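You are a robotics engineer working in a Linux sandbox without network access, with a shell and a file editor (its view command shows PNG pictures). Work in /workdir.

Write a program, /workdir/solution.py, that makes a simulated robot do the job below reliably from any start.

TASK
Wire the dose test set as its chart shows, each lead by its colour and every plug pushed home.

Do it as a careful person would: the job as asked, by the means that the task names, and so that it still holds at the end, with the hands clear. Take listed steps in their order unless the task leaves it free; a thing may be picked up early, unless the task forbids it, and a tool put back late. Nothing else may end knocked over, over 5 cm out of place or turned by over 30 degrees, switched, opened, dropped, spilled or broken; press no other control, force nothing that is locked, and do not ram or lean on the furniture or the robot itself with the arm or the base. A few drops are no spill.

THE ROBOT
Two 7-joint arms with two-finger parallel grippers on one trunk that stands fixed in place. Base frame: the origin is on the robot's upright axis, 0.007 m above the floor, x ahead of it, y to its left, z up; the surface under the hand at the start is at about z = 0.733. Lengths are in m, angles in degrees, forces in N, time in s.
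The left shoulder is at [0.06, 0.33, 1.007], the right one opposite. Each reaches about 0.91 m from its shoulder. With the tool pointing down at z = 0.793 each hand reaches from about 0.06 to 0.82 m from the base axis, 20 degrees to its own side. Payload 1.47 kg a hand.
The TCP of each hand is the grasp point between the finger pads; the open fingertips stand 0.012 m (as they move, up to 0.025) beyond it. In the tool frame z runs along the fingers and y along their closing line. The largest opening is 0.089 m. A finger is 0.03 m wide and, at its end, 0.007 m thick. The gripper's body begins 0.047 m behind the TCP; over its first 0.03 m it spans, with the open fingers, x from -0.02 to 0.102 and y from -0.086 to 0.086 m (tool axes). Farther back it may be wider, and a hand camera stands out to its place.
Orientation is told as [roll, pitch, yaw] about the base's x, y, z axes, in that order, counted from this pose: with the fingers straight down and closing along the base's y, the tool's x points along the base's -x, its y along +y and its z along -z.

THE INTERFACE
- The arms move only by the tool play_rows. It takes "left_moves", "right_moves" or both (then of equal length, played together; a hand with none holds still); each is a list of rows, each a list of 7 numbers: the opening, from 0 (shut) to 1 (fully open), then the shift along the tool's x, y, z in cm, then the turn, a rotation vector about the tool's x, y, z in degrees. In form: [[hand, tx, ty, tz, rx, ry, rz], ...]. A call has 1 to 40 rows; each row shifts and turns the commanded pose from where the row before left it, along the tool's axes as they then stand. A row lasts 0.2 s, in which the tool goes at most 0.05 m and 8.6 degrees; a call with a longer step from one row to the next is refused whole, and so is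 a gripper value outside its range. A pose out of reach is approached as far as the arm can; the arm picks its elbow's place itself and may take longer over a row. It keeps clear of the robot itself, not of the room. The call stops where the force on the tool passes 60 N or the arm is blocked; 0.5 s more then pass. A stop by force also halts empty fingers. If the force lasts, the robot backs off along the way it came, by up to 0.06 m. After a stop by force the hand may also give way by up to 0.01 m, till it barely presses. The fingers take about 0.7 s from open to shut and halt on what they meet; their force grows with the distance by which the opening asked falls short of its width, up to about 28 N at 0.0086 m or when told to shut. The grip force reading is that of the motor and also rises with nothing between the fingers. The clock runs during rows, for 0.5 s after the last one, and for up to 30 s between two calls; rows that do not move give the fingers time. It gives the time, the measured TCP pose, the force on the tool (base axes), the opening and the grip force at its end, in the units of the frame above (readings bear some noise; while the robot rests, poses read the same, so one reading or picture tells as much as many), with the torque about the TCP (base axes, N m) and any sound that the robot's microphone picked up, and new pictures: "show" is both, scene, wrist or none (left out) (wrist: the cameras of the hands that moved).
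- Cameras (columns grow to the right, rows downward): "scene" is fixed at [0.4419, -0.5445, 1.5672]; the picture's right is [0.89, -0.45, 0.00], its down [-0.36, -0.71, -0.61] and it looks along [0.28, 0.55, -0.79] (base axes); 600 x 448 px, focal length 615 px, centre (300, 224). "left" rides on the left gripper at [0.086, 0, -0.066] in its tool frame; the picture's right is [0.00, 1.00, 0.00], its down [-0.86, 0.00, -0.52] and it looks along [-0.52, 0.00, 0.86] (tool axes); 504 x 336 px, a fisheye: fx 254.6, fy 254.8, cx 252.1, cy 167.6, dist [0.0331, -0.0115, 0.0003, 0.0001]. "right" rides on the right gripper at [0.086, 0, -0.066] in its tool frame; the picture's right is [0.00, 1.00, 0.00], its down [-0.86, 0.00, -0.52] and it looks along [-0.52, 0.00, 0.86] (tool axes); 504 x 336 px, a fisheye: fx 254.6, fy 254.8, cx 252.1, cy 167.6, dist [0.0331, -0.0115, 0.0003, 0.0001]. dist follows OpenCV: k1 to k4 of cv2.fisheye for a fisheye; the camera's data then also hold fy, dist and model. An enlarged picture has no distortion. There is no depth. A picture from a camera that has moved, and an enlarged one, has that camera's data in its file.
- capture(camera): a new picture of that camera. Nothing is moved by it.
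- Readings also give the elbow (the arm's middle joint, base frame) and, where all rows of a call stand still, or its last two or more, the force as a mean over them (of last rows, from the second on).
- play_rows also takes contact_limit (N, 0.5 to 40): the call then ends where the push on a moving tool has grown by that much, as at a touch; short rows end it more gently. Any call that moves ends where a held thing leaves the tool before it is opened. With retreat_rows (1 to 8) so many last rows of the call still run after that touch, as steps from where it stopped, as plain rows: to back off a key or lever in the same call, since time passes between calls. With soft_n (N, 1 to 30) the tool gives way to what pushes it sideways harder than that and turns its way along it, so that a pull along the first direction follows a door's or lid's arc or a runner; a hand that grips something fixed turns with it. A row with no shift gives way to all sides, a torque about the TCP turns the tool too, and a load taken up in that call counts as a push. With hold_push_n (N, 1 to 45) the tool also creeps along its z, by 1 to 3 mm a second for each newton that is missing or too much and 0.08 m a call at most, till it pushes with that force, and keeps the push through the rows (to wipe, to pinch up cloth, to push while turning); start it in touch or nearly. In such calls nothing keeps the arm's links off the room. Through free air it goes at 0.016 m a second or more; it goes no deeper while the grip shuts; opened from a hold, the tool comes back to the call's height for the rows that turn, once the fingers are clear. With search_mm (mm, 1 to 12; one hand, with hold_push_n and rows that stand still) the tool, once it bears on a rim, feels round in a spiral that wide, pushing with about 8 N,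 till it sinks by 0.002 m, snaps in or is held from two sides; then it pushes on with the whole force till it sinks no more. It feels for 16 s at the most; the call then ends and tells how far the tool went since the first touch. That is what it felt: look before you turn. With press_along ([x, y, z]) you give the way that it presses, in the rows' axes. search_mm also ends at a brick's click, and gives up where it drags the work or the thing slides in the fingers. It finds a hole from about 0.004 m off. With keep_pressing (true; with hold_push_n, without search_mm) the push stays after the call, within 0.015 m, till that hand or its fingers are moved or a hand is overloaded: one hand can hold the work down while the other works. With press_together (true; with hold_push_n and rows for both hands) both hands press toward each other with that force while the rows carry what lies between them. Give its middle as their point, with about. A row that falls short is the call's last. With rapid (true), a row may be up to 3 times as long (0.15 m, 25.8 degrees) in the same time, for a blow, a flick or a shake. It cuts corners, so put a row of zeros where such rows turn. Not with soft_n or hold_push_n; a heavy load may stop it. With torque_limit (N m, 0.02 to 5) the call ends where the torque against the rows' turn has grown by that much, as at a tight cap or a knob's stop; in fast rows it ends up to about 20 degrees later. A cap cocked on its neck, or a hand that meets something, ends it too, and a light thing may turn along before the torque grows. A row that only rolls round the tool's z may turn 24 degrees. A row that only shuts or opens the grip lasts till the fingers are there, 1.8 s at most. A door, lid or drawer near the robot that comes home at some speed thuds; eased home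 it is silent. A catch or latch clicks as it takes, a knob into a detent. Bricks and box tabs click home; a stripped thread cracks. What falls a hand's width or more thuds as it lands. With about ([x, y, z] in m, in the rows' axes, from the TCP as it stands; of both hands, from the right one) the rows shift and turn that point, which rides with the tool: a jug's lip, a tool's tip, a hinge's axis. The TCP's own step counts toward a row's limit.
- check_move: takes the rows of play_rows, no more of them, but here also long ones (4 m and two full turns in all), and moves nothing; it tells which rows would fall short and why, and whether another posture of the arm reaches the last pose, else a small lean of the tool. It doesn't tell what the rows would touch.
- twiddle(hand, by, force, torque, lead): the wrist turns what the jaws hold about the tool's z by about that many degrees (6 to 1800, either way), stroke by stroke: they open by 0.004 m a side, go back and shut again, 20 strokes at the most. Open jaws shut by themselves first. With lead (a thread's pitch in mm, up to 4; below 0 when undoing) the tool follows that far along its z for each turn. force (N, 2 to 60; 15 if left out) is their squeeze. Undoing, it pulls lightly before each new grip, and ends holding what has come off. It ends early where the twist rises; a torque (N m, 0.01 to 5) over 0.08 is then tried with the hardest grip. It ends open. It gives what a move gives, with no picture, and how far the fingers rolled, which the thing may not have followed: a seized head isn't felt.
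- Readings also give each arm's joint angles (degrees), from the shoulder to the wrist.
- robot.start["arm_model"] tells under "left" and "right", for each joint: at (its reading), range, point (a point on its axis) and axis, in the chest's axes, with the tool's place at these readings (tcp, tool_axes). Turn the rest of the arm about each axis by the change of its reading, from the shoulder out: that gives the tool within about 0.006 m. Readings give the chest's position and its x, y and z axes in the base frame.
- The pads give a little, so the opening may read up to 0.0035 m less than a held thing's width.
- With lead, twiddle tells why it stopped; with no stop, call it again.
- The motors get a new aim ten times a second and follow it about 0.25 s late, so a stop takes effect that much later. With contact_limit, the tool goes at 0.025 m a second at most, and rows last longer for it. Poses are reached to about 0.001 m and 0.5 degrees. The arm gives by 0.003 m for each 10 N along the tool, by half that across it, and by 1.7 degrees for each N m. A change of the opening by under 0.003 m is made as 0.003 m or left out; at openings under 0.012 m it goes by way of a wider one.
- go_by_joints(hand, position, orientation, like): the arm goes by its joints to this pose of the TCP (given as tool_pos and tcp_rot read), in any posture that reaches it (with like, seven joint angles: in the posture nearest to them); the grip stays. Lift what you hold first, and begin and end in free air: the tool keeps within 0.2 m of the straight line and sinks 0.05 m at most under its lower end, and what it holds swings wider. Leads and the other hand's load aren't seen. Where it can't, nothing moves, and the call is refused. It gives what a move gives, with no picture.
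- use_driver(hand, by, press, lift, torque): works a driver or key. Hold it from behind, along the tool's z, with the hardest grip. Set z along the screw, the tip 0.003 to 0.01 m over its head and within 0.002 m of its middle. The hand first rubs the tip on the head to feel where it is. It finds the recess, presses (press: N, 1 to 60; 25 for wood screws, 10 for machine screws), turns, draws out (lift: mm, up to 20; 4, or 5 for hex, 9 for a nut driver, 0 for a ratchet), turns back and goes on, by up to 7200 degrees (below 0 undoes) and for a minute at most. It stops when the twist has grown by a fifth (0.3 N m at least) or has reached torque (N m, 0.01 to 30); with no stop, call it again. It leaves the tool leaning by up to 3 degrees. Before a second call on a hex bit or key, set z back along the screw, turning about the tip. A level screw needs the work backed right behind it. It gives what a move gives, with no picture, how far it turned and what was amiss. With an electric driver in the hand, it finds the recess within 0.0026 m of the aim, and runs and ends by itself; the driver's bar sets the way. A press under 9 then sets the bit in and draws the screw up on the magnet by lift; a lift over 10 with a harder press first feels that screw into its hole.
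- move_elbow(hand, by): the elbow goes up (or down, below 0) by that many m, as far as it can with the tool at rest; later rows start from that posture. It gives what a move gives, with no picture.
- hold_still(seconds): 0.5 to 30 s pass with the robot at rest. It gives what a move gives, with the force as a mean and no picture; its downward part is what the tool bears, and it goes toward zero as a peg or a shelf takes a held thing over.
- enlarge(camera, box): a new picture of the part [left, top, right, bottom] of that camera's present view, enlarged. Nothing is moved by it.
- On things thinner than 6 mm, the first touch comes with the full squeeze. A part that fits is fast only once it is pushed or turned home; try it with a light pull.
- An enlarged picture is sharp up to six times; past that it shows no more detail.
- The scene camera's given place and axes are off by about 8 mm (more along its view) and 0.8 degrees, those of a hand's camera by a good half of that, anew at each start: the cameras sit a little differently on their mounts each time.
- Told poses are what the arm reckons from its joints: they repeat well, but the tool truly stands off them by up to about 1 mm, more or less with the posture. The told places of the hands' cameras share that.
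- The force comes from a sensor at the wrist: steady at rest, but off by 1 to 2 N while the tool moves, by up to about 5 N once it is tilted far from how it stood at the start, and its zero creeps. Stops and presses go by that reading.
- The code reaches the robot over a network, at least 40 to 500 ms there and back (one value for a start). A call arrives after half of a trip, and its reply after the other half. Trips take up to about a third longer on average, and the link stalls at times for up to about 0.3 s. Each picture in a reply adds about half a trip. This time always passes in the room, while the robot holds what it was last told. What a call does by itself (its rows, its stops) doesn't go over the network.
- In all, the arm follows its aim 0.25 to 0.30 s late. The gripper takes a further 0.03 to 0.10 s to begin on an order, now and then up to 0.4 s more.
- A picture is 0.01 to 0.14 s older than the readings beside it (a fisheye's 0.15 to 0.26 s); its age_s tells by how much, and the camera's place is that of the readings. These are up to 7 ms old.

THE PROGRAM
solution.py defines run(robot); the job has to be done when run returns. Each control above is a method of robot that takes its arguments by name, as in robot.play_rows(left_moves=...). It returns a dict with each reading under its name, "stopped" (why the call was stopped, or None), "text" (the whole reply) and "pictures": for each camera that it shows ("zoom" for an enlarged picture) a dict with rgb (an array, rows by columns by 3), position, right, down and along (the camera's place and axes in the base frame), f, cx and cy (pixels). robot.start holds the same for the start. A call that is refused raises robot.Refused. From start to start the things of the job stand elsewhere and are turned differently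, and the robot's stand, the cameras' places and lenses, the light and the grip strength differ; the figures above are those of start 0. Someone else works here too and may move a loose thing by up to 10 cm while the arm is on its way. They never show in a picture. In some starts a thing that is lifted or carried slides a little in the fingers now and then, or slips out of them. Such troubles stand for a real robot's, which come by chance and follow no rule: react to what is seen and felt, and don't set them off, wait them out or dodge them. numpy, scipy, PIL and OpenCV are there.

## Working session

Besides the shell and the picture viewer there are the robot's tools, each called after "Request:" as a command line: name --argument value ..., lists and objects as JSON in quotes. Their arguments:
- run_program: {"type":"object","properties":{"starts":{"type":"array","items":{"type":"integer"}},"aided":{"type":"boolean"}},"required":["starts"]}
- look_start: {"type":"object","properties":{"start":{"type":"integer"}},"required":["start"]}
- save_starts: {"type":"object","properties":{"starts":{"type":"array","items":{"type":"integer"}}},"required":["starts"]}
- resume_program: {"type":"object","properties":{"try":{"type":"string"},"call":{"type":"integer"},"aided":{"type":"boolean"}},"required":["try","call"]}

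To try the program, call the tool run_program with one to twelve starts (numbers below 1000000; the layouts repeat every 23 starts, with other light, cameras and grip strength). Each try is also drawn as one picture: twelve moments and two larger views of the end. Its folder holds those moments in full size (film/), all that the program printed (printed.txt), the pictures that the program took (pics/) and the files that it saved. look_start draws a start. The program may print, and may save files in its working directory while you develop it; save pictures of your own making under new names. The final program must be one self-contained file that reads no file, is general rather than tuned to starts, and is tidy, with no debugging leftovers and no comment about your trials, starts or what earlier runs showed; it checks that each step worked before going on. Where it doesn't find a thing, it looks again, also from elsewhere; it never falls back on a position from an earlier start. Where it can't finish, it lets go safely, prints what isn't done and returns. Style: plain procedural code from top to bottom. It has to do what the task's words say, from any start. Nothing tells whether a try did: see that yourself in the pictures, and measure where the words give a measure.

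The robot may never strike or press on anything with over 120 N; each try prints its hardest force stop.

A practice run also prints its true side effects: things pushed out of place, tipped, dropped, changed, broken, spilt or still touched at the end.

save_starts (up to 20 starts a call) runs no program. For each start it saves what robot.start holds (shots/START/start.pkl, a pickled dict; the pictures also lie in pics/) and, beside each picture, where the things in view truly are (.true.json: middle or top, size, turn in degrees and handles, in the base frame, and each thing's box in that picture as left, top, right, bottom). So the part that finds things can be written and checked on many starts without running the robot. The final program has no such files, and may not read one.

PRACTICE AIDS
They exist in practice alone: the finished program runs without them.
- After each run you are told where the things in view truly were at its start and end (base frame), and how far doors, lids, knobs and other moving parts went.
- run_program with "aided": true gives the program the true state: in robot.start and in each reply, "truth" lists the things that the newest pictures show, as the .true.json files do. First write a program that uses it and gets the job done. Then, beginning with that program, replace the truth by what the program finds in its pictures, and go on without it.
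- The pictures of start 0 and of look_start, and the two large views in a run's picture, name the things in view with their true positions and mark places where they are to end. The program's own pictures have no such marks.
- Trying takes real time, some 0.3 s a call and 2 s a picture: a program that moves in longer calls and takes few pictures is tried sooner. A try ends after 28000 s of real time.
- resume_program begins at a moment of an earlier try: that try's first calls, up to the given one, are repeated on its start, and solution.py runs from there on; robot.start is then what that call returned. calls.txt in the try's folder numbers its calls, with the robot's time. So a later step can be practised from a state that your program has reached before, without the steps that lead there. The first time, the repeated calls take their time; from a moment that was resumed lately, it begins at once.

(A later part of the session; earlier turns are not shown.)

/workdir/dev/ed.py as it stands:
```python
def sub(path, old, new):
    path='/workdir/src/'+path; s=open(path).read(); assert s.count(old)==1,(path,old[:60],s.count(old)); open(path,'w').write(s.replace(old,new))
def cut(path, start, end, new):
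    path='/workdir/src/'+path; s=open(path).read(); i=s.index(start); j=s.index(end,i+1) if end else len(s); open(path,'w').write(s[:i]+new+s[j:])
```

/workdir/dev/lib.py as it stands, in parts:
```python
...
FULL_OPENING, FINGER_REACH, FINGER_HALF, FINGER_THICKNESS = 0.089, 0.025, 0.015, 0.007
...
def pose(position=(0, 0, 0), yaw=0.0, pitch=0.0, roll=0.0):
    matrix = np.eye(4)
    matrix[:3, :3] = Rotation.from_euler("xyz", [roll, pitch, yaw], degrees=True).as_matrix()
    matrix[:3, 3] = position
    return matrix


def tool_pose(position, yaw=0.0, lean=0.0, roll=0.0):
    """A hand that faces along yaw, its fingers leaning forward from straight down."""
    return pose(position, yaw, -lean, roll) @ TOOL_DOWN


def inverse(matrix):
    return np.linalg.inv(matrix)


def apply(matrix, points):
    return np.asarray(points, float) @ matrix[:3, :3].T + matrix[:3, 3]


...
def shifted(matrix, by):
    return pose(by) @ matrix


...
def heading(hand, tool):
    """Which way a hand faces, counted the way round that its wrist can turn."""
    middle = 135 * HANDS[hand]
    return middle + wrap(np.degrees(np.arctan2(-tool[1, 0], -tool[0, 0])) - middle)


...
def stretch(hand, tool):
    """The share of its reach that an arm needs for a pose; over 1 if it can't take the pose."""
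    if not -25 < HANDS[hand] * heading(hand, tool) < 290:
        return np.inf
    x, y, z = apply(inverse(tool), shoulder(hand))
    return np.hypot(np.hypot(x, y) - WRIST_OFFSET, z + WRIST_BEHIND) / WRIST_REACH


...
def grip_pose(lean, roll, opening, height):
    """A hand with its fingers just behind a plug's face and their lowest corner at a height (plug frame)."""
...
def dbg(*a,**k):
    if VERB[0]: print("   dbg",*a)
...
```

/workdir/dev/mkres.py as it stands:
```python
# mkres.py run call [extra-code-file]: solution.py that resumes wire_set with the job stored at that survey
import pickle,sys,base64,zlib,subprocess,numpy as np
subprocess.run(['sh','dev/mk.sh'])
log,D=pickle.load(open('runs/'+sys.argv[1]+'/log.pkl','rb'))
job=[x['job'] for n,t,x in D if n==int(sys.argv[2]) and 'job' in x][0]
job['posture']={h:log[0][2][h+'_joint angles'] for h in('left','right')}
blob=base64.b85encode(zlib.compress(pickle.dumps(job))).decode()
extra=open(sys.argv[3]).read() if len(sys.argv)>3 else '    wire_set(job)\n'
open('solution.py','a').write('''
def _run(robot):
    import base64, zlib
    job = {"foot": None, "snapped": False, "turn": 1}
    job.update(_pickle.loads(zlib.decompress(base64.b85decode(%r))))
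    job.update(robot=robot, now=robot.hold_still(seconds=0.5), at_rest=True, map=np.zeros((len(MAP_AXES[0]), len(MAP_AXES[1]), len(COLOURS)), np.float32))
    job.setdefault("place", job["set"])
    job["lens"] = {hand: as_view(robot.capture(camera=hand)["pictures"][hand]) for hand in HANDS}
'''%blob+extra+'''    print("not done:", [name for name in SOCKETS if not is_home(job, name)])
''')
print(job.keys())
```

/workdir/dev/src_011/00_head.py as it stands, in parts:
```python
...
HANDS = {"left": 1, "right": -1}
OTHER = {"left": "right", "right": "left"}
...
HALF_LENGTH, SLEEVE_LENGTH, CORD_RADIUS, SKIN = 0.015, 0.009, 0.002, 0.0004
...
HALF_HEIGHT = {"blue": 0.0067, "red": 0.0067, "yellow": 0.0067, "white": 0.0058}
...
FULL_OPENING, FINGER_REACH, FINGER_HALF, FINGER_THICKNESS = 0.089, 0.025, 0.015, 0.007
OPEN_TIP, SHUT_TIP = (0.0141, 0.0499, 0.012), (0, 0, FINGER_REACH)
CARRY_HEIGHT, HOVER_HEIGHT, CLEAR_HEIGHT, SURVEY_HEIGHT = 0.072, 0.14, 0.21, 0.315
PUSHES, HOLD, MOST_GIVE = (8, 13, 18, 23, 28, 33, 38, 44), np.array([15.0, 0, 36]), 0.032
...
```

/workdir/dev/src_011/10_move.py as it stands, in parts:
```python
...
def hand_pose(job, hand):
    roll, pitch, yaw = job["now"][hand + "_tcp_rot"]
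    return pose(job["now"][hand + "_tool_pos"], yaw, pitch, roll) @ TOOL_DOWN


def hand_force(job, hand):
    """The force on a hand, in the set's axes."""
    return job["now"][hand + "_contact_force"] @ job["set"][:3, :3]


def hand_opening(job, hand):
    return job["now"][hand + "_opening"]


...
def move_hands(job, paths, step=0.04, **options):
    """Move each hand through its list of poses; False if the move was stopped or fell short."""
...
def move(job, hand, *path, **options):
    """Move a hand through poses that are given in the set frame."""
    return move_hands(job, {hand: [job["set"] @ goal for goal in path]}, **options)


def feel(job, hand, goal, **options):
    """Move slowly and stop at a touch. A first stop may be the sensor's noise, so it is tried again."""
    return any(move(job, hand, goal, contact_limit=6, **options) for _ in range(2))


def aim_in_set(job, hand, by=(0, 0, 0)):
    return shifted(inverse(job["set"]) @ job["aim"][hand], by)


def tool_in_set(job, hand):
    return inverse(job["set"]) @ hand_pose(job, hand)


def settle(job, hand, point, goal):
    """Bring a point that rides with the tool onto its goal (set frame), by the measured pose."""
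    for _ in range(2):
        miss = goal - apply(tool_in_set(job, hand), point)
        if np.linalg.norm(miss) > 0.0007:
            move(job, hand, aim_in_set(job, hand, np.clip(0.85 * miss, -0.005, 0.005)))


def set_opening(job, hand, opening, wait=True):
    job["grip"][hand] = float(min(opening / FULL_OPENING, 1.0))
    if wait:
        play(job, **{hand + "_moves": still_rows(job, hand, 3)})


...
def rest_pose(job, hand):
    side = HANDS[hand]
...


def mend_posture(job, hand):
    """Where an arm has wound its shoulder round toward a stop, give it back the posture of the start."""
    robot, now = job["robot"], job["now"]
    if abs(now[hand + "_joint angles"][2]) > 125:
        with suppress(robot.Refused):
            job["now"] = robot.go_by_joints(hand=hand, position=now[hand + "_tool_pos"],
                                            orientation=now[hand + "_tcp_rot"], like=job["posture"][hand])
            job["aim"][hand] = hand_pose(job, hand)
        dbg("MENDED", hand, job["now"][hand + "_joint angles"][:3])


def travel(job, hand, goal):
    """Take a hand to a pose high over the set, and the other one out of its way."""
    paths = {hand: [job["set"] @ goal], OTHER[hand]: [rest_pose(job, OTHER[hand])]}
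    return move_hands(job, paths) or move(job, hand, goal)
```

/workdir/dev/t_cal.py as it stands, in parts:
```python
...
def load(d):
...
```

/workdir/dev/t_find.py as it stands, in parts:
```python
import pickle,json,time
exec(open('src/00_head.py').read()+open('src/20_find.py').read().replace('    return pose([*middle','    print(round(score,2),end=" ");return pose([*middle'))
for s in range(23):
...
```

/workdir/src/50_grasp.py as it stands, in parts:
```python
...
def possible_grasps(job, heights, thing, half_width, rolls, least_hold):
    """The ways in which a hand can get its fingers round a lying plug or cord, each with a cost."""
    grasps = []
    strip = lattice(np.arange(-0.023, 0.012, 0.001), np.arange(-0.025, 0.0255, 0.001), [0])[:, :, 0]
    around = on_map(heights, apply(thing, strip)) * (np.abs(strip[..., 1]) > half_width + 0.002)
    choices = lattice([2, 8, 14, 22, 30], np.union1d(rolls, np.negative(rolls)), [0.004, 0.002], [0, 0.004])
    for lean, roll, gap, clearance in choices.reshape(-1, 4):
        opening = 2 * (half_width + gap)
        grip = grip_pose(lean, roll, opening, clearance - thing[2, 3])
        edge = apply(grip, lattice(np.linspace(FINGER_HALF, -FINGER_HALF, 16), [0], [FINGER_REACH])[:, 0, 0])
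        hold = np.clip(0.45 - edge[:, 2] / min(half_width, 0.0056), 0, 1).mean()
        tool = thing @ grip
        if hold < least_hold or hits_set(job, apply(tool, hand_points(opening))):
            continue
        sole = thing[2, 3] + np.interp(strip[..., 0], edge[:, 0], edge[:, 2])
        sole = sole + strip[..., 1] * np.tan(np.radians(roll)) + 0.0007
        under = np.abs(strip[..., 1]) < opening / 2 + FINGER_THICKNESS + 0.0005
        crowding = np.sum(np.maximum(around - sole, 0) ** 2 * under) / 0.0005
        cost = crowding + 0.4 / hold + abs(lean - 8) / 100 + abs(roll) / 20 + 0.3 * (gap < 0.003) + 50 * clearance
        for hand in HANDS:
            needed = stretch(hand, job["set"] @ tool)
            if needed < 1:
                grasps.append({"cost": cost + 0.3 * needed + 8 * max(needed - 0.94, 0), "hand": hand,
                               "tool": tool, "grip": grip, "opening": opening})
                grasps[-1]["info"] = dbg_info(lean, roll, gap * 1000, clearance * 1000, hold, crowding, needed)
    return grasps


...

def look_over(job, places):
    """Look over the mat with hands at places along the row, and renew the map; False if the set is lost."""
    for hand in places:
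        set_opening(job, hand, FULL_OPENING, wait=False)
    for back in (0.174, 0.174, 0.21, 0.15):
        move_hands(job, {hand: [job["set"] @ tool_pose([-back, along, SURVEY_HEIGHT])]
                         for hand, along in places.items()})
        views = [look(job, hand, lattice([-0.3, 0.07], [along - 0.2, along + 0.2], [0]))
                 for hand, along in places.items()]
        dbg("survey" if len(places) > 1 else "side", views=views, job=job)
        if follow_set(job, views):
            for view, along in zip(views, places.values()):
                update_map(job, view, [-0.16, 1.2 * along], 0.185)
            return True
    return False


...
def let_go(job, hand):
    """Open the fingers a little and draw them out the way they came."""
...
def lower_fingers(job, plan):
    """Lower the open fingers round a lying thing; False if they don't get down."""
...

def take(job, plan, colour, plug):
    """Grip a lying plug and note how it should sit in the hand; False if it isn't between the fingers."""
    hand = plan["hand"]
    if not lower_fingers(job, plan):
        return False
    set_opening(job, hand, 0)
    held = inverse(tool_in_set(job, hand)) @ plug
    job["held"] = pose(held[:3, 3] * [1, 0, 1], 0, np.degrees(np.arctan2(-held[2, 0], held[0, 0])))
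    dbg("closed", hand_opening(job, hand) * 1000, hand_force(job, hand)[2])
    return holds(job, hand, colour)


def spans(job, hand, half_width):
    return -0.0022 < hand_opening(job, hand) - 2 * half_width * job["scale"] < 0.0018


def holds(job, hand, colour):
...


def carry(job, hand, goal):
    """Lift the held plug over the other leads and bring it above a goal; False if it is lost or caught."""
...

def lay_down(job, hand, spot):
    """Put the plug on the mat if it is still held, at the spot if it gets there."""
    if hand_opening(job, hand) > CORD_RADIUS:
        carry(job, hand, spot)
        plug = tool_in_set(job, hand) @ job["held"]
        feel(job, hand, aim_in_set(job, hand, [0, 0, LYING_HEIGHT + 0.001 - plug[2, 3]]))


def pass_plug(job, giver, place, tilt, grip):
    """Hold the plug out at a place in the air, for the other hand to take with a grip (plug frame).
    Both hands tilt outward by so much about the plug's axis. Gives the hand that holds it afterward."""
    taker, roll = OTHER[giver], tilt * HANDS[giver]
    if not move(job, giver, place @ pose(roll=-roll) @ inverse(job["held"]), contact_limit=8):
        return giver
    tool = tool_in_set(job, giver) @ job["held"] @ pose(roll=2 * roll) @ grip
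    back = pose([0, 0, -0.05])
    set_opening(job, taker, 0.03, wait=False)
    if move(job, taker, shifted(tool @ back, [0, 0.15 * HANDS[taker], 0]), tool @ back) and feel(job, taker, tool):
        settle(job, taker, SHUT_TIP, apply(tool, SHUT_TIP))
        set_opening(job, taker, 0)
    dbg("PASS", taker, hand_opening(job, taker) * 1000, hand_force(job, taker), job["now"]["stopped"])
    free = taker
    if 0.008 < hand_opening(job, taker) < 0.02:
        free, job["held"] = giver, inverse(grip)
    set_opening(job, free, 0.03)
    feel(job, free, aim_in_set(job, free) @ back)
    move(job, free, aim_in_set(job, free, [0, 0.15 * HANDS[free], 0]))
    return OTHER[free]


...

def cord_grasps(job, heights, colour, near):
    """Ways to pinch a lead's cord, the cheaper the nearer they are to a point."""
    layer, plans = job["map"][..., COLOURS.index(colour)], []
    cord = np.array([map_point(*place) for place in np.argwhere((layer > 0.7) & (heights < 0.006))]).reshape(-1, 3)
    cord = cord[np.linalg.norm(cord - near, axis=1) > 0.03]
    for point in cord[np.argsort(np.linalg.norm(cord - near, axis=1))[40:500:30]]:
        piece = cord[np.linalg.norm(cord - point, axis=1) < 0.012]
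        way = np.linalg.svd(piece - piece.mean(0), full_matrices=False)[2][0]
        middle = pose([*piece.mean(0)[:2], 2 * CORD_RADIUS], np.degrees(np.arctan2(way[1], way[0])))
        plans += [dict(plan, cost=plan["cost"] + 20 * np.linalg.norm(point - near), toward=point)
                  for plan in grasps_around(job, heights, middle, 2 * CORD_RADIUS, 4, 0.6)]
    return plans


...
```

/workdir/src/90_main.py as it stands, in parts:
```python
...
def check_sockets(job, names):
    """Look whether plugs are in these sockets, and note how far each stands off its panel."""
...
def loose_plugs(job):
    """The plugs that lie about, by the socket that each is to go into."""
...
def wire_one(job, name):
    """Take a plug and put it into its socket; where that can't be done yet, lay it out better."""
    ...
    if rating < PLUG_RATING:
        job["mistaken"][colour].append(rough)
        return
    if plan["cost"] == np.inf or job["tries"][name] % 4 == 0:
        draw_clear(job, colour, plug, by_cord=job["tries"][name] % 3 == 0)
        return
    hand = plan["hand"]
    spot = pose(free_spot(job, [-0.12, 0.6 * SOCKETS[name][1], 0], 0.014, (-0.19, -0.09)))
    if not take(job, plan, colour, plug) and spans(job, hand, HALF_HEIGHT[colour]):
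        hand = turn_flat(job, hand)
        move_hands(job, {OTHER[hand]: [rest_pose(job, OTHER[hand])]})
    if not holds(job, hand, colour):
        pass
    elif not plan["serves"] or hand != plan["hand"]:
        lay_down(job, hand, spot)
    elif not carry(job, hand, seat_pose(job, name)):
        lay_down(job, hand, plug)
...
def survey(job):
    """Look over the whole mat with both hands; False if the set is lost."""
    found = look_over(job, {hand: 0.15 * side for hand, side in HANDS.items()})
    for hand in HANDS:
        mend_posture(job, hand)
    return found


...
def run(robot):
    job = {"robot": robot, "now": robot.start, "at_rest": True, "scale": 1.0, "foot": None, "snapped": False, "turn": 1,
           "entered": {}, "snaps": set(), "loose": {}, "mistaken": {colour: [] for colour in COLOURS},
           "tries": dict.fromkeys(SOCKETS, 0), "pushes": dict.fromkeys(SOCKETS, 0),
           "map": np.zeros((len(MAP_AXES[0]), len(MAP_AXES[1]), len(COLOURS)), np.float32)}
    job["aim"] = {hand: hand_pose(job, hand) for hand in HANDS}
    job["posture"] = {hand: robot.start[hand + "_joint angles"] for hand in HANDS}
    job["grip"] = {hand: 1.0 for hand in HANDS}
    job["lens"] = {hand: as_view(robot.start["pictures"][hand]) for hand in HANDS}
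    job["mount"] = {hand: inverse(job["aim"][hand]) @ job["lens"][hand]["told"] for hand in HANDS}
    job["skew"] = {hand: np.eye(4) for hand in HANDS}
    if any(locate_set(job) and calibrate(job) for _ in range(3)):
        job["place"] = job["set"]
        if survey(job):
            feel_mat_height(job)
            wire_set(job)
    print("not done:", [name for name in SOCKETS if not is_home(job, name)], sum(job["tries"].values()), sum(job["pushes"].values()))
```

Request:
resume_program --try "010_start0" --call 202 --aided true

```text
start 0: the program ran to its end; ended at 554 s after 43 calls; force stops 0; side effects: none; picture: runs/013_start0/film.png
truly, at the start (base frame, m): blue test lead middle [0.61, -0.001, 0.745]; blue plug middle [0.603, 0.179, 0.748], turned -58.0 degrees; blue plug middle [0.644, -0.219, 0.748], turned -174.0 degrees; red test lead middle [0.575, 0.005, 0.744]; red plug middle [0.553, 0.223, 0.748], turned 6.0 degrees; red plug middle [0.596, -0.213, 0.748], turned -174.0 degrees; white test lead middle [0.523, 0.014, 0.744]; white plug middle [0.505, 0.222, 0.747], turned -9.0 degrees; white plug middle [0.558, -0.187, 0.747], turned -169.0 degrees; yellow test lead middle [0.485, -0.004, 0.746]; yellow plug middle [0.459, 0.166, 0.748], turned -40.0 degrees; yellow plug middle [0.533, -0.189, 0.748], turned -131.0 degrees; dose test set middle [0.609, 0.009, 0.782], turned -84.0 degrees
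truly, at the end (base frame, m): blue test lead middle [0.605, 0.033, 0.757]; blue plug middle [0.569, 0.22, 0.748], turned -150.0 degrees; blue plug middle [0.681, -0.003, 0.783], turned -84.0 degrees; red test lead middle [0.595, -0.087, 0.759]; red plug middle [0.663, 0.071, 0.783], turned -84.0 degrees; red plug middle [0.693, -0.228, 0.783], turned -85.0 degrees; white test lead middle [0.521, -0.043, 0.75]; white plug middle [0.501, 0.066, 0.75], turned 178.0 degrees; white plug middle [0.674, -0.042, 0.783], turned -84.0 degrees; yellow test lead middle [0.564, -0.058, 0.754]; yellow plug middle [0.669, 0.034, 0.783], turned -85.0 degrees; yellow plug middle [0.531, -0.193, 0.749], turned -131.0 degrees; dose test set middle [0.61, 0.009, 0.782], turned -84.0 degrees
not done: ['ion chamber OUT', 'printer DATA', 'electrometer POWER', 'electrometer kV', 'kV sensor OUT']
```

```bash
cd /workdir; python3 dev/summ.py runs/013_start0 -v | cut -c1-900; grep SHORT runs/013_start0/debug.txt; cat dev/why.py; python3 dev/why.py 013_start0:0-70 | cut -c1-300 | tail -50
```

```text
== 013_start0 
 |J start [-119.9, 1.8, 143.0, 104.0, -1.1, 77.4, -151.0] 473.5 |J [0.43, 0.16, 1.06] [50.6, -16.1, -23.3, 115.8, -6.6, 79.1, -150.7] 478.6 |J [0.36, 0.25, 1.06] [45.2, -36.5, -22.0, 131.4, -12.9, 83.1, -151.2] 480.1
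[12] prn 0.79 [-142. 222.] 71.5 0.76 left 8 0 4 0 0.99 0 0.62 |dn 0.94 2.1 F |cl 12.0 2.3 |PASS right 29.6 [0.5 0.4 0.7] None |TRACK 9 [5.4 7.2 -0.2] 2.15 |MENDED left [33.3, -10.6, 3.2] |GAP kV False 18.92 [3.9 4.7] 0.47 |GAP POWER False 18.70 [6.6 3.4] 0.41 real 151 cpu 7 gaps 0.0 18.9 0.2 -1.2 18.7
[25] SHORT right [216.1  -2.4 -24.7] [16.8  1.5 12.1]
[27] SHORT right [  0.7   0.6 -48.4] [-0.  0. -0.]
[28] SHORT right [  0.9   0.5 -48.5] [-0.1 -0.1 -0. ]
[34] SHORT left [-103.1  -45.3  -90.4] [ 32.9  33.8 -32.8]
import pickle,sys,numpy as np,re
for a in sys.argv[1:]:
    d,rng=a.split(':'); lo,hi=(rng.split('-')*2)[:2]
    log,D=pickle.load(open('runs/'+d+'/log.pkl','rb'))
    print('--',a)
    for i in range(int(lo),int(hi)+1):
        n,k,r=log[i]
        if n in('enlarge','capture'): continue
        t=r['text']; t=' '.join(l for l in t.split('\n') if not re.match(r'(time|left_|right_|chest)',l))
        print(i,n[:5],[x for x in k if 'moves' in x],k.get('hold_push_n',''),*[(h[0],np.round(r[h+'_tool_pos'],3).tolist(),r[h+'_tcp_rot']) for h in('left','right') if h+'_tool_pos' in r],t[:330])
-- 013_start0:0-70
0 start []  ('l', [0.497, 0.149, 1.056], [-0.1, -0.1, 5.6]) ('r', [0.525, -0.151, 1.055], [0.1, -0.1, 5.4]) left joints allow a turn about the tool's z of: [20.0, -320.0] right joints allow a turn about the tool's z of: [330.0, -50.0]
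1 hold_ []  ('l', [0.497, 0.149, 1.056], [-0.1, -0.1, 5.7]) ('r', [0.525, -0.151, 1.055], [0.1, -0.1, 5.4]) 
4 go_by []  ('l', [0.431, 0.169, 1.066], [0.2, -0.1, 0.0]) ('r', [0.525, -0.151, 1.055], [0.1, -0.1, 5.4]) 
5 go_by []  ('l', [0.36, 0.25, 1.06], [0.0, -0.1, 0.0]) ('r', [0.525, -0.15, 1.055], [0.1, -0.1, 5.5]) 
6 play_ ['left_moves', 'right_moves']  ('l', [0.496, 0.148, 1.055], [0.1, 0.2, 5.3]) ('r', [0.525, -0.15, 1.055], [0.1, -0.1, 5.4]) left joints allow a turn about the tool's z of: [20.0, -320.0] right joints allow a turn about the tool's z of: [330.0, -50.0]
7 hold_ []  ('l', [0.496, 0.148, 1.055], [0.1, 0.2, 5.3]) ('r', [0.525, -0.15, 1.055], [0.1, -0.1, 5.4]) 
10 play_ ['left_moves', 'right_moves']  ('l', [0.528, 0.247, 0.881], [0.0, 0.2, 75.7]) ('r', [0.361, -0.405, 1.06], [-0.1, -0.2, -29.9]) left joints allow a turn about the tool's z of: [80.0, -310.0] right joints allow a turn about the tool's z of: [330.0, -90.0]
11 hold_ []  ('l', [0.528, 0.246, 0.881], [0.0, 0.2, 75.6]) ('r', [0.361, -0.405, 1.06], [-0.1, -0.2, -29.9]) 
13 play_ ['left_moves', 'right_moves']  ('l', [0.519, 0.214, 0.866], [-0.1, -8.1, 77.0]) ('r', [0.361, -0.405, 1.06], [-0.1, -0.2, -29.9]) left joints allow a turn about the tool's z of: [90.0, -300.0] right joints allow a turn about the tool's z of: [330.0, -90.0]
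14 play_ ['left_moves']  ('l', [0.519, 0.215, 0.785], [-0.1, -8.0, 77.1]) ('r', [0.361, -0.405, 1.06], [-0.1, -0.2, -29.9]) left joints allow a turn about the tool's z of: [100.0, -300.0]
15 play_ ['left_moves']  ('l', [0.52, 0.213, 0.785], [-0.1, -8.0, 77.1]) ('r', [0.361, -0.405, 1.06], [-0.1, -0.2, -29.9]) left joints allow a turn about the tool's z of: [100.0, -300.0]
16 play_ ['left_moves']  ('l', [0.519, 0.215, 0.785], [-0.1, -8.0, 77.1]) ('r', [0.361, -0.405, 1.06], [-0.1, -0.2, -29.9]) left joints allow a turn about the tool's z of: [100.0, -300.0]
17 play_ ['left_moves']  ('l', [0.519, 0.214, 0.768], [-0.1, -8.0, 77.0]) ('r', [0.361, -0.405, 1.06], [-0.1, -0.2, -29.9]) left joints allow a turn about the tool's z of: [100.0, -300.0]
18 play_ ['left_moves']  ('l', [0.52, 0.214, 0.768], [-0.2, -8.0, 77.0]) ('r', [0.361, -0.405, 1.06], [-0.1, -0.2, -29.9]) left joints allow a turn about the tool's z of: [100.0, -300.0]
19 play_ ['left_moves']  ('l', [0.519, 0.214, 0.768], [-0.3, -7.9, 77.1]) ('r', [0.361, -0.405, 1.06], [-0.1, -0.2, -29.9]) left joints allow a turn about the tool's z of: [100.0, -300.0]
20 play_ ['left_moves']  ('l', [0.518, 0.214, 0.769], [0.0, -8.0, 77.3]) ('r', [0.361, -0.405, 1.06], [-0.1, -0.2, -29.9]) left joints allow a turn about the tool's z of: [100.0, -300.0] stopped in row 2 (left hand): the force on the tool changed by as much as was asked; the commanded pose now lies 
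21 play_ ['left_moves']  ('l', [0.519, 0.208, 0.769], [-0.1, -8.1, 77.0]) ('r', [0.361, -0.405, 1.06], [-0.1, -0.2, -29.9]) left joints allow a turn about the tool's z of: [100.0, -300.0]
22 play_ ['left_moves']  ('l', [0.518, 0.207, 0.768], [-0.1, -8.2, 77.0]) ('r', [0.361, -0.405, 1.06], [-0.1, -0.2, -29.9]) left joints allow a turn about the tool's z of: [100.0, -300.0]
23 play_ ['left_moves']  ('l', [0.483, 0.045, 0.833], [0.1, -8.1, 5.6]) ('r', [0.361, -0.405, 1.06], [-0.1, -0.2, -29.9]) left joints allow a turn about the tool's z of: [40.0, -350.0]
24 play_ ['left_moves']  ('l', [0.478, 0.046, 0.866], [-45.5, -5.7, 51.1]) ('r', [0.361, -0.405, 1.06], [-0.1, -0.2, -29.9]) left joints allow a turn about the tool's z of: [70.0, -360.0]
25 play_ ['right_moves']  ('l', [0.478, 0.045, 0.865], [-45.4, -5.6, 51.0]) ('r', [0.539, -0.148, 0.922], [-43.3, -14.0, -93.9]) right hand out of reach, approached as far as the arm can: row 11 (row 11: the arm is stretched; short by 0.019 m and 5.0 degrees) right joints allow a turn about the tool
26 play_ ['right_moves']  ('l', [0.478, 0.045, 0.865], [-45.4, -5.6, 51.0]) ('r', [0.539, -0.149, 0.922], [-43.3, -14.0, -94.0]) right joints allow a turn about the tool's z of: [250.0, -110.0]
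27 play_ ['right_moves']  ('l', [0.478, 0.045, 0.866], [-45.4, -5.6, 51.0]) ('r', [0.54, -0.149, 0.923], [-43.3, -14.0, -93.9]) right hand out of reach, approached as far as the arm can: row 1 (row 1: the arm is stretched; short by 0.024 m and 0.0 degrees) right joints allow a turn about the tool's 
28 play_ ['right_moves']  ('l', [0.478, 0.045, 0.866], [-45.4, -5.6, 51.0]) ('r', [0.54, -0.149, 0.923], [-43.3, -14.0, -94.0]) right hand out of reach, approached as far as the arm can: row 1 (row 1: the arm is stretched; short by 0.024 m and 0.0 degrees) right joints allow a turn about the tool's 
29 play_ ['right_moves']  ('l', [0.478, 0.045, 0.865], [-45.4, -5.6, 51.0]) ('r', [0.554, -0.299, 0.924], [-43.3, -14.0, -94.0]) right joints allow a turn about the tool's z of: [280.0, -90.0]
30 play_ ['right_moves']  ('l', [0.478, 0.045, 0.865], [-45.4, -5.6, 51.0]) ('r', [0.36, -0.404, 1.06], [0.0, 0.0, -30.0]) right joints allow a turn about the tool's z of: [360.0, -100.0]
31 play_ ['left_moves']  ('l', [0.478, 0.045, 0.865], [-45.4, -5.6, 51.0]) ('r', [0.36, -0.404, 1.06], [-0.1, 0.1, -30.0]) left joints allow a turn about the tool's z of: [70.0, -360.0] heard: thud
32 play_ ['left_moves']  ('l', [0.463, 0.055, 0.882], [-45.4, -5.6, 51.0]) ('r', [0.36, -0.404, 1.06], [-0.1, 0.1, -30.0]) left joints allow a turn about the tool's z of: [60.0, -360.0]
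33 play_ ['left_moves']  ('l', [0.463, 0.055, 0.95], [-45.4, -5.6, 51.0]) ('r', [0.36, -0.404, 1.06], [-0.1, 0.1, -30.0]) left joints allow a turn about the tool's z of: [0.0, -360.0]
34 play_ ['left_moves', 'right_moves']  ('l', [0.463, 0.055, 0.95], [-45.4, -5.6, 51.0]) ('r', [0.38, -0.372, 1.06], [-0.1, 0.1, -25.8]) left hand out of reach, approached as far as the arm can: row 1 (row 1: joint 7 at its end (1 is at the shoulder); short by 0.018 m and 8.0 degrees) left joints al
35 hold_ []  ('l', [0.463, 0.055, 0.95], [-45.4, -5.6, 51.0]) ('r', [0.38, -0.372, 1.06], [-0.1, 0.1, -25.8]) 
38 go_by []  ('l', [0.462, 0.056, 0.95], [-45.3, -5.4, 51.0]) ('r', [0.38, -0.372, 1.06], [-0.1, 0.1, -25.8]) Traceback (most recent call last):
  File "/workdir/dev/why.py", line 7, in <module>
    n,k,r=log[i]
          ~~~^^^
IndexError: list index out of range
```

```bash
cd /workdir && cat > dev/ik.py <<'E'
import pickle,sys,numpy as np
sys.path.insert(0,'dev')
from lib import *
log,D=pickle.load(open('runs/010_start0/log.pkl','rb')); S=log[0][2]; del log,D
def fk(hand,q):
    m=S['arm_model'][hand]; T=np.eye(4); pts=[]
    for a,p,ax,qq in zip(m['at'],m['point'],m['axis'],q):
        pts.append(apply(T,p)); R=np.eye(4); R[:3,:3]=Rotation.from_rotvec(np.array(ax)*np.radians(qq-a)).as_matrix()
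        T=T@pose(p)@R@pose(-np.array(p))
    E=np.eye(4); E[:3,:3]=np.array(m['tool_axes']).T; E[:3,3]=m['tcp']
    return shifted(T@E,[0,0,1.007]),np.array(pts)+[0,0,1.007]
def ik(hand,goal,q=None):
    m=S['arm_model'][hand]; q=np.array(m['at'] if q is None else q,float); start=fk(hand,q)[0]
    turn=heading(hand,goal)-heading(hand,start); mid=pose(yaw=turn)@start; q[6]+=turn*np.sign(m['axis'][6][2])
    rv=Rotation.from_matrix(mid[:3,:3].T@goal[:3,:3]).as_rotvec()
    for s in (0.33,0.66,1):
        g=np.eye(4); g[:3,:3]=mid[:3,:3]@Rotation.from_rotvec(rv*s).as_matrix(); g[:3,3]=start[:3,3]*(1-s)+goal[:3,3]*s
        def f(x):
            T,p=fk(hand,x); d=inverse(g)@T
            n=np.cross(p[4]-p[0],[0,0,1]); n/=np.linalg.norm(n)
            return np.r_[d[:3,3]*1000,Rotation.from_matrix(d[:3,:3]).as_rotvec()*300,(p[3]-p[0])@n*100,(x-q)*0.01]
        r=least_squares(f,q,max_nfev=15); q=r.x
    T,p=fk(hand,q)
    return q,np.linalg.norm(r.fun[:6]),p,T
def chain(p,T):
    segs=[(p[3],p[4]),(p[4],apply(T,[0,0,-0.247])),(apply(T,[0,0,-0.247]),apply(T,[0,0,-0.13]))]
    return np.concatenate([np.linspace(a,b,12) for a,b in segs])
E
cat > dev/t_pass.py <<'E'
from ik import *
np.set_printoptions(precision=0,suppress=True,linewidth=200)
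front=tool_pose([0.005,0,0],180,35)@pose([FINGER_HALF,0,-FINGER_REACH]); back=shifted(grip_pose(8,0,0.02,-0.008),[-0.008,0,0])
for nm,y,yaw,pitch,tn,tf in [('in',0.0,-10,-20,0,0),('in',0.0,0,-30,0,0),('in',-0.05,0,-35,0,0),('in',0.0,0,-30,-20,20),('x',0,60,-25,65,25),('x',0,45,-35,65,25),('x',0,80,-25,65,25),('x',0,60,-15,60,30),('x',-0.03,80,0,65,25),('x',0,25,-35,50,40)]:
  for x in (0.42,0.54):
    P=pose([x,y,0.87],yaw,pitch); N=P@pose(roll=-tn)@back; F=P@pose(roll=tf)@front
    a=ik('left',N); b=ik('right',F)
    d=np.linalg.norm(chain(*a[2:])[:,None]-chain(*b[2:]),axis=-1).min()
    print(nm,x,y,yaw,pitch,tn,'N',a[0][3:],'%.0f'%a[1],'F',b[0][3:],'%.0f'%b[1],'st %.2f %.2f d %.3f'%(stretch('left',N),stretch('right',F@pose([0,0,-0.05])),d))
E
cd /workdir && PYTHONPATH=dev python3 dev/t_pass.py
```

```text
Traceback (most recent call last):
  File "/workdir/dev/t_pass.py", line 1, in <module>
    from ik import *
  File "/workdir/dev/ik.py", line 3, in <module>
    from lib import *
  File "/workdir/dev/lib.py", line 13, in <module>
    import cv2
ModuleNotFoundError: No module named 'cv2'
```

```bash
cd /workdir && python3 dev/t_pass.py
```

```text
in 0.42 0.0 -10 -20 0 N [ 143.  -45.   23. -105.] 0 F [104.  12.  68.  40.] 0 st 0.49 0.81 d 0.144
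in 0.54 0.0 -10 -20 0 N [ 126.  -37.   20. -122.] 0 F [72. 10. 81. 37.] 0 st 0.62 0.96 d 0.144
in 0.42 0.0 0 -30 0 N [141. -66.  32. -72.] 0 F [111.   4.  59.  38.] 0 st 0.48 0.76 d 0.144
in 0.54 0.0 0 -30 0 N [125. -66.  25. -83.] 0 F [84.  3. 68. 31.] 0 st 0.60 0.90 d 0.144
in 0.42 -0.05 0 -35 0 N [133. -71.  38. -63.] 0 F [123.  -0.  52.  36.] 0 st 0.54 0.68 d 0.144
in 0.54 -0.05 0 -35 0 N [119. -73.  31. -73.] 0 F [98. -0. 59. 29.] 0 st 0.64 0.83 d 0.144
in 0.42 0.0 0 -30 -20 N [126. -52.  59. -80.] 0 F [121.  23.  49.   9.] 0 st 0.61 0.68 d 0.144
in 0.54 0.0 0 -30 -20 N [111. -56.  53. -89.] 0 F [94. 21. 59.  6.] 0 st 0.70 0.84 d 0.131
x 0.42 0 60 -25 65 N [ 149. -118.   58.   37.] 0 F [ 91.  14.  81. -41.] 0 st 0.40 0.88 d 0.236
x 0.54 0 60 -25 65 N [ 134. -133.   48.   38.] 0 F [ 47.  12. 100. -43.] 0 st 0.51 1.04 d 0.236
x 0.42 0 45 -35 65 N [ 155. -140.   59.   36.] 0 F [109.  22.  63. -37.] 0 st 0.37 0.77 d 0.236
x 0.54 0 45 -35 65 N [ 138.   23.  -73. -130.] 0 F [ 78.  19.  75. -38.] 0 st 0.50 0.93 d 0.236
x 0.42 0 80 -25 65 N [136. -91.  68.  30.] 0 F [ 87.   8.  86. -55.] 0 st 0.51 0.91 d 0.236
x 0.54 0 80 -25 65 N [ 124. -103.   60.   26.] 0 F [ 35.   5. 108. -59.] 0 st 0.59 1.06 d 0.174
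x 0.42 0 60 -15 60 N [ 148. -116.   46.   38.] 0 F [ 74.  13.  97. -39.] 0 st 0.40 0.97 d 0.236
x 0.54 0 60 -15 60 N [ 131. -130.   36.   40.] 0 F [ 23.   9. 117. -39.] 28 st 0.52 1.12 d 0.208
x 0.42 -0.03 80 0 65 N [137. -97.  56.  50.] 0 F [ 61.  -4. 112. -44.] 0 st 0.49 1.02 d 0.182
x 0.54 -0.03 80 0 65 N [ 124. -108.   47.   48.] 0 F [ 23.  -7. 123. -54.] 43 st 0.59 1.16 d 0.113
x 0.42 0 25 -35 50 N [ 152. -155.   35.   31.] 0 F [113.  37.  62. -41.] 0 st 0.36 0.73 d 0.236
x 0.54 0 25 -35 50 N [ 145.    6.  -56. -136.] 0 F [ 83.  33.  74. -39.] 0 st 0.50 0.90 d 0.236
```

```bash
cd /workdir && python3 - <<'E'
import pickle
log,D=pickle.load(open('runs/013_start0/log.pkl','rb'))
for i in (22,23,24,25,32,33,34,38):
    n,k,r=log[i]
    print(i,r.get('left_joint angles'),r.get('left_tcp_rot'),r.get('left_elbow'), r['right_joint angles'] if i==25 else '')
E
cat > dev/t_pass.py <<'E'
from ik import *
np.set_printoptions(precision=0,suppress=True,linewidth=200)
front=tool_pose([0.005,0,0],180,35)@pose([FINGER_HALF,0,-FINGER_REACH]); back=shifted(grip_pose(8,0,0.02,-0.008),[-0.008,0,0])
for nm,y,yaw,pitch,tn,tf in [('in',-0.05,-10,-5,0,0),('in',-0.05,-10,-10,-15,15),('x',-0.06,20,-10,45,45),('x',-0.06,30,-10,45,45),('x',-0.06,30,-20,50,40),('x',-0.06,10,-20,45,45),('x',-0.06,0,-20,45,45),('x',-0.06,0,-10,30,60),('x',-0.06,-10,-20,30,60)]:
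  for x in (0.42,0.54):
    P=pose([x,y,0.87],yaw,pitch); N=P@pose(roll=-tn)@back; F=P@pose(roll=tf)@front
    a=ik('left',N); b=ik('right',F)
    d=np.linalg.norm(chain(*a[2:])[:,None]-chain(*b[2:]),axis=-1).min()
    print(nm,x,y,yaw,pitch,tn,'N',a[0][3:],'%.0f'%a[1],'F',b[0][3:],'%.0f'%b[1],'st %.2f %.2f d %.3f'%(stretch('left',N),stretch('right',F@pose([0,0,-0.05])),d))
E
python3 dev/t_pass.py
```

```text
22 [45.8, 23.3, -28.1, 127.1, 4.8, 33.1, -87.4] [-0.1, -8.2, 77.0] [0.188, 0.234, 1.2581] 
23 [50.3, 15.1, -15.2, 124.4, -2.6, 34.9, -136.4] [0.1, -8.1, 5.6] [0.1509, 0.242, 1.2772] 
24 [-19.3, 20.5, 64.4, 150.0, 37.9, -33.7, -137.6] [-45.5, -5.7, 51.1] [0.1932, 0.3258, 1.2731] 
25 [-19.0, 20.5, 64.2, 149.9, 38.0, -33.6, -137.5] [-45.4, -5.6, 51.0] [0.1931, 0.3263, 1.274] [-152.5, -68.2, 136.7, 26.8, 38.6, 136.7, -71.4]
32 [-31.5, 12.7, 75.6, 154.5, 34.2, -29.1, -130.5] [-45.4, -5.6, 51.0] [0.1521, 0.327, 1.29] 
33 [-87.3, 9.5, 137.7, 143.2, 84.5, -16.8, -174.5] [-45.4, -5.6, 51.0] [0.0959, 0.3381, 1.3018] 
34 [-87.3, 9.4, 137.7, 143.1, 84.6, -16.8, -174.5] [-45.4, -5.6, 51.0] [0.0959, 0.3381, 1.3018] 
38 [33.3, -10.6, 3.2, 155.5, 8.9, -10.6, -103.9] [-45.3, -5.4, 51.0] [0.0559, 0.329, 1.3051] 
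in 0.42 -0.05 -10 -5 0 N [ 126.  -14.   38. -130.] 0 F [97. 17. 83. 30.] 0 st 0.63 0.85 d 0.140
in 0.54 -0.05 -10 -5 0 N [ 106.  -10.   42. -142.] 0 F [ 55.  15. 100.  31.] 0 st 0.76 1.02 d 0.123
in 0.42 -0.05 -10 -10 -15 N [ 117.  -30.   53. -114.] 0 F [111.  26.  70.  15.] 0 st 0.68 0.76 d 0.126
in 0.54 -0.05 -10 -10 -15 N [ 100.  -29.   53. -126.] 0 F [78. 23. 82. 16.] 0 st 0.79 0.94 d 0.106
x 0.42 -0.06 20 -10 45 N [ 153.   -3.  -30. -110.] 0 F [ 96.  34.  90. -32.] 0 st 0.43 0.85 d 0.236
x 0.54 -0.06 20 -10 45 N [ 134.  -22.  -22. -107.] 0 F [ 49.  33. 107. -25.] 0 st 0.57 1.03 d 0.236
x 0.42 -0.06 30 -10 45 N [ 150.   30.  -31. -124.] 0 F [ 88.  30.  96. -36.] 0 st 0.44 0.90 d 0.236
x 0.54 -0.06 30 -10 45 N [ 135.    2.  -23. -113.] 0 F [ 23.  25. 120. -24.] 6 st 0.57 1.08 d 0.232
x 0.42 -0.06 30 -20 50 N [ 151.   30.  -46. -125.] 1 F [101.  29.  83. -38.] 0 st 0.43 0.83 d 0.236
x 0.54 -0.06 30 -20 50 N [ 137.   13.  -39. -125.] 0 F [ 60.  26.  98. -35.] 0 st 0.55 1.00 d 0.236
x 0.42 -0.06 10 -20 45 N [ 154.  -10.  -39. -120.] 0 F [113.  40.  74. -35.] 0 st 0.42 0.74 d 0.236
x 0.54 -0.06 10 -20 45 N [ 134.   33.  -28. -186.] 7 F [ 80.  37.  85. -30.] 0 st 0.56 0.92 d 0.237
x 0.42 -0.06 0 -20 45 N [ 138.  138.   17. -271.] 0 F [120.  45.  67. -31.] 0 st 0.42 0.68 d 0.236
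x 0.54 -0.06 0 -20 45 N [ 122.  113.   21. -253.] 0 F [ 90.  41.  77. -26.] 0 st 0.57 0.86 d 0.236
x 0.42 -0.06 0 -10 30 N [ 140.   61.    4. -186.] 0 F [112.  52.  83. -42.] 0 st 0.49 0.74 d 0.236
x 0.54 -0.06 0 -10 30 N [ 122.   53.   14. -188.] 0 F [ 77.  50.  93. -33.] 0 st 0.63 0.93 d 0.236
x 0.42 -0.06 -10 -20 30 N [ 135.  104.    3. -241.] 0 F [126.  60.  69. -46.] 0 st 0.46 0.62 d 0.236
x 0.54 -0.06 -10 -20 30 N [ 122.   78.   12. -226.] 0 F [ 98.  56.  76. -40.] 0 st 0.60 0.81 d 0.236
```

```bash
cd /workdir && sed -i "s/^for nm.*/for nm,y,yaw,pitch,tn,tf in [('in',-0.08,-15,-15,0,0),('in',-0.05,-15,-20,0,0),('in',-0.05,-20,-15,-5,5),('x',-0.05,-15,-20,10,80),('x',-0.05,-15,-20,0,90),('x',-0.05,-15,0,10,80),('x',-0.05,-15,0,0,90)]:/" dev/t_pass.py && sed -i "s/,d))$/,d),b[2][3:5].ravel()*1000)/" dev/t_pass.py && python3 dev/t_pass.py
```

```text
in 0.42 -0.08 -15 -15 0 N [ 128.  -30.   29. -118.] 0 F [112.  14.  70.  35.] 0 st 0.61 0.77 d 0.144 [ 169. -277. 1279.  460. -135. 1143.]
in 0.54 -0.08 -15 -15 0 N [ 112.  -22.   29. -134.] 0 F [79. 12. 82. 32.] 0 st 0.72 0.93 d 0.143 [ 258. -255. 1216.  579. -133. 1143.]
in 0.42 -0.05 -15 -20 0 N [ 136.  -43.   23. -108.] 0 F [112.  12.  66.  40.] 0 st 0.54 0.76 d 0.144 [ 161. -271. 1281.  439. -105. 1145.]
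in 0.54 -0.05 -15 -20 0 N [ 120.  -33.   21. -126.] 0 F [82. 10. 76. 36.] 0 st 0.66 0.92 d 0.144 [ 246. -244. 1223.  558. -101. 1146.]
in 0.42 -0.05 -20 -15 -5 N [ 132.  -33.   30. -121.] 0 F [114.  19.  65.  35.] 0 st 0.58 0.75 d 0.144 [ 164. -277. 1281.  449. -130. 1138.]
in 0.54 -0.05 -20 -15 -5 N [ 115.  -27.   30. -137.] 0 F [83. 17. 77. 34.] 0 st 0.70 0.91 d 0.144 [ 251. -254. 1222.  569. -128. 1139.]
x 0.42 -0.05 -15 -20 10 N [ 142.  -35.    8. -118.] 0 F [126.  71.  79. -67.] 0 st 0.50 0.61 d 0.236 [ 209. -313. 1264.  464. -284. 1024.]
x 0.54 -0.05 -15 -20 10 N [ 126.   -9.   10. -149.] 0 F [ 98.  68.  84. -58.] 0 st 0.63 0.80 d 0.236 [ 281. -313. 1206.  575. -290. 1016.]
x 0.42 -0.05 -15 -20 0 N [ 136.  -43.   23. -108.] 0 F [122.  72.  88. -76.] 0 st 0.54 0.64 d 0.236 [ 238. -317. 1246.  481. -299.  993.]
x 0.54 -0.05 -15 -20 0 N [ 120.  -33.   21. -126.] 0 F [ 93.  71.  92. -65.] 0 st 0.66 0.83 d 0.236 [ 300. -318. 1182.  591. -304.  985.]
x 0.42 -0.05 -15 0 10 N [ 128.    8.   35. -154.] 0 F [119.  71.  91. -55.] 0 st 0.62 0.67 d 0.236 [ 257. -318. 1230.  495. -302.  973.]
x 0.54 -0.05 -15 0 10 N [ 106.    9.   42. -164.] 0 F [ 89.  71.  96. -44.] 0 st 0.76 0.85 d 0.236 [ 314. -320. 1162.  603. -308.  964.]
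x 0.42 -0.05 -15 0 0 N [ 122.   -7.   43. -141.] 0 F [116.  74.  98. -64.] 0 st 0.66 0.68 d 0.236 [ 278. -322. 1210.  501. -313.  938.]
x 0.54 -0.05 -15 0 0 N [ 101.   -5.   48. -152.] 0 F [ 86.  75. 102. -51.] 0 st 0.79 0.87 d 0.236 [ 326. -324. 1140.  607. -318.  929.]
```

```bash
cd /workdir && python3 - <<'E'
import sys; sys.path.insert(0,'dev')
from ed import *
cut('50_grasp.py','def pass_plug','def cord_grasps','''def pass_plug(job, giver, roll, grip):
    """Let the other hand take the held plug with a grip (plug frame) that is rolled about the plug's
    axis against the present one; False if the plug stays with the giver."""
    taker, back = OTHER[giver], pose([0, 0, -0.05])
    tool = tool_in_set(job, giver) @ job["held"] @ pose(roll=roll) @ grip
    set_opening(job, taker, 0.03, wait=False)
    if move(job, taker, shifted(tool @ back, [0, 0.12 * HANDS[taker], 0]), tool @ back) and feel(job, taker, tool):
        settle(job, taker, SHUT_TIP, apply(tool, SHUT_TIP))
        set_opening(job, taker, 0)
    dbg("PASS", taker, hand_opening(job, taker) * 1000, hand_force(job, taker), job["now"]["stopped"])
    passed = 0.008 < hand_opening(job, taker) < 0.02
    free, job["held"] = (giver, inverse(grip)) if passed else (taker, job["held"])
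    set_opening(job, free, 0.03)
    feel(job, free, aim_in_set(job, free) @ back)
    move(job, free, aim_in_set(job, free, [0, 0.12 * HANDS[free], 0]))
    return passed


def turn_flat(job, hand):
    """A flat plug that its cord's twist has stood on its narrow side won't stay down flat. Take it
    farther back, let the other hand give it a quarter turn in the air, and take it again."""
    side, helper, lying = HANDS[hand], OTHER[hand], aim_in_set(job, hand) @ job["held"]
    job["held"] = job["held"] @ pose([0.008, 0, 0])
    set_opening(job, hand, 0.02)
    feel(job, hand, shifted(lying, [0, 0, 0.001]) @ inverse(job["held"]))
    set_opening(job, hand, 0)
    spot = pose([-0.18, -0.07 * side - job["set"][1, 3], 0], -15 * side)
    by_front = tool_pose([0.005, 0, 0], 180, 35) @ pose([FINGER_HALF, 0, -FINGER_REACH])
    by_back = shifted(grip_pose(8, 0, 0.02, -0.008), [-0.008, 0, 0])
    job["rolls"].reverse()
    first, second = side * np.array(job["rolls"])
    held_out = spot @ pose([0, 0, 0.125], 0, -12)
    if (carry(job, hand, spot) and feel(job, hand, held_out @ inverse(job["held"]))
            and pass_plug(job, hand, first, by_front)):
        feel(job, helper, held_out @ pose(roll=second) @ by_front)
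        if not pass_plug(job, helper, -second, by_back):
            lay_down(job, helper, spot)
            let_go(job, helper)
    move_hands(job, {helper: [rest_pose(job, helper)]})


''')
sub('50_grasp.py','''    if hand_opening(job, hand) > CORD_RADIUS:
        carry''','''    if job["grip"][hand] == 0 and hand_opening(job, hand) > CORD_RADIUS:
        carry''')
cut('50_grasp.py','def take(','def spans','''def take(job, plan, plug):
    """Grip a lying plug, if the fingers get down to it, and note how it should sit in the hand."""
    hand = plan["hand"]
    if lower_fingers(job, plan):
        set_opening(job, hand, 0)
        held = inverse(tool_in_set(job, hand)) @ plug
        job["held"] = pose(held[:3, 3] * [1, 0, 1], 0, np.degrees(np.arctan2(-held[2, 0], held[0, 0])))
        dbg("closed", hand_opening(job, hand) * 1000, hand_force(job, hand)[2])


''')
cut('90_main.py','    if not take(job','        lay_down(job, hand, spot)','''    take(job, plan, plug)
    if colour == "white" and spans(job, hand, HALF_HEIGHT[colour]):
        turn_flat(job, hand)
    if not (holds(job, hand, colour) and plan["serves"]):
''')
sub('90_main.py','"turn": 1','"rolls": [0, 90]')
cut('10_move.py','def mend_posture','def travel','''def mend_posture(job, hand):
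    """Give an arm that has wound its joints toward their stops the posture of the start again."""
    robot = job["robot"]
    with suppress(robot.Refused):
        job["now"] = robot.go_by_joints(hand=hand, position=[0.36, 0.27 * HANDS[hand], 1.08],
                                        orientation=[0, 0, 0], like=job["posture"][hand])
        job["aim"][hand], job["at_rest"] = hand_pose(job, hand), False
    dbg("MENDED", hand, job["now"][hand + "_joint angles"][:3])


''')
sub('90_main.py','''    found = look_over(job, {hand: 0.15 * side for hand, side in HANDS.items()})
    for hand in HANDS:
        mend_posture(job, hand)
    return found
''','''    places = {hand: 0.15 * side for hand, side in HANDS.items()}
    arrived = hover(job, places, SURVEY_BACK)
    for hand in sorted(HANDS, key=lambda hand: HANDS[hand] * job["set"][1, 3]):
        if not arrived or abs(job["now"][hand + "_joint angles"][2]) > 125:
            move_hands(job, {OTHER[hand]: [rest_pose(job, OTHER[hand])]})
            mend_posture(job, hand)
    return look_over(job, places)
''')
sub('50_grasp.py','''def look_over(job, places):
    """Look over the mat with hands at places along the row, and renew the map; False if the set is lost."""
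    for hand in places:
        set_opening(job, hand, FULL_OPENING, wait=False)
    for back in (0.174, 0.174, 0.21, 0.15):
        move_hands(job, {hand: [job["set"] @ tool_pose([-back, along, SURVEY_HEIGHT])]
                         for hand, along in places.items()})
''','''def hover(job, places, back):
    """Take open hands high over the mat, at places along the row and so far back from the boxes."""
    for hand in places:
        set_opening(job, hand, FULL_OPENING, wait=False)
    return move_hands(job, {hand: [job["set"] @ tool_pose([-back, along, SURVEY_HEIGHT])]
                            for hand, along in places.items()})


def look_over(job, places):
    """Look over the mat with hands at places along the row, and renew the map; False if the set is lost."""
    for farther in (0, 0, 0.036, -0.024):
        hover(job, places, SURVEY_BACK + farther)
''')
sub('00_head.py','CLEAR_HEIGHT, SURVEY_HEIGHT = 0.072, 0.14, 0.21, 0.315','CLEAR_HEIGHT, SURVEY_HEIGHT, SURVEY_BACK = 0.072, 0.14, 0.21, 0.315, 0.174')
sub('90_main.py','for hand in sorted(HANDS, key=lambda hand: HANDS[hand] * job["set"][1, 3]):','for hand in HANDS:')
E
sed -i 's/"turn": 1/"rolls": [0, 90]/' dev/mkres.py
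cat > dev/x1.py <<'E'
    survey(job)
    job["loose"] = loose_plugs(job)
    job["tries"]["printer DATA"] = 1
    wire_one(job, "printer DATA")
    survey(job)
    check_sockets(job, job["entered"])
E
python3 dev/mkres.py 010_start0 204 dev/x1.py >/dev/null
```

```text
(no output)
```

Request:
resume_program --try "010_start0" --call 202 --aided true

```text
start 0: the program ran to its end; ended at 600 s after 55 calls; force stops 0; side effects: none; picture: runs/014_start0/film.png
truly, at the start (base frame, m): blue test lead middle [0.61, -0.001, 0.745]; blue plug middle [0.603, 0.179, 0.748], turned -58.0 degrees; blue plug middle [0.644, -0.219, 0.748], turned -174.0 degrees; red test lead middle [0.575, 0.005, 0.744]; red plug middle [0.553, 0.223, 0.748], turned 6.0 degrees; red plug middle [0.596, -0.213, 0.748], turned -174.0 degrees; white test lead middle [0.523, 0.014, 0.744]; white plug middle [0.505, 0.222, 0.747], turned -9.0 degrees; white plug middle [0.558, -0.187, 0.747], turned -169.0 degrees; yellow test lead middle [0.485, -0.004, 0.746]; yellow plug middle [0.459, 0.166, 0.748], turned -40.0 degrees; yellow plug middle [0.533, -0.189, 0.748], turned -131.0 degrees; dose test set middle [0.609, 0.009, 0.782], turned -84.0 degrees
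truly, at the end (base frame, m): blue test lead middle [0.605, 0.033, 0.757]; blue plug middle [0.569, 0.22, 0.748], turned -150.0 degrees; blue plug middle [0.681, -0.003, 0.783], turned -84.0 degrees; red test lead middle [0.595, -0.087, 0.76]; red plug middle [0.663, 0.071, 0.783], turned -84.0 degrees; red plug middle [0.693, -0.228, 0.783], turned -85.0 degrees; white test lead middle [0.523, -0.096, 0.749]; white plug middle [0.512, -0.081, 0.751], turned -90.0 degrees; white plug middle [0.674, -0.042, 0.783], turned -84.0 degrees; yellow test lead middle [0.563, -0.058, 0.754]; yellow plug middle [0.669, 0.034, 0.783], turned -85.0 degrees; yellow plug middle [0.528, -0.196, 0.748], turned -130.0 degrees; dose test set middle [0.61, 0.009, 0.782], turned -84.0 degrees
not done: ['ion chamber OUT', 'printer DATA', 'kV sensor OUT']
```

```bash
cd /workdir; python3 dev/summ.py runs/014_start0 -v | cut -c1-1200; grep SHORT runs/014_start0/debug.txt
```

```text
== 014_start0 
 |MENDED left [47.1, -38.1, -24.6] |MENDED right [59.4, -42.4, -31.8]
[15] prn 0.79 [-142. 222.5] 71.5 0.76 left 8 0 4 0 0.99 0 0.62 |dn 0.74 2.1 F |cl 12.0 2.1 |PASS right 18.4 [-1.4 0.6 4.] None |PASS left 30.0 [-0.5 -0.4 -1.1] None real 241 cpu 7 gaps -0.0 1.2 0.0 0.4 0.6
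[32] SHORT left [ -7.2 -28.    2.6] [0.1 0.  0.1]
[34] SHORT left [ -0.2  -0.3 -44.8] [-0.   0.1 -0. ]
[35] SHORT left [ -0.1  -0.5 -44.8] [-0.   0.1 -0. ]
```

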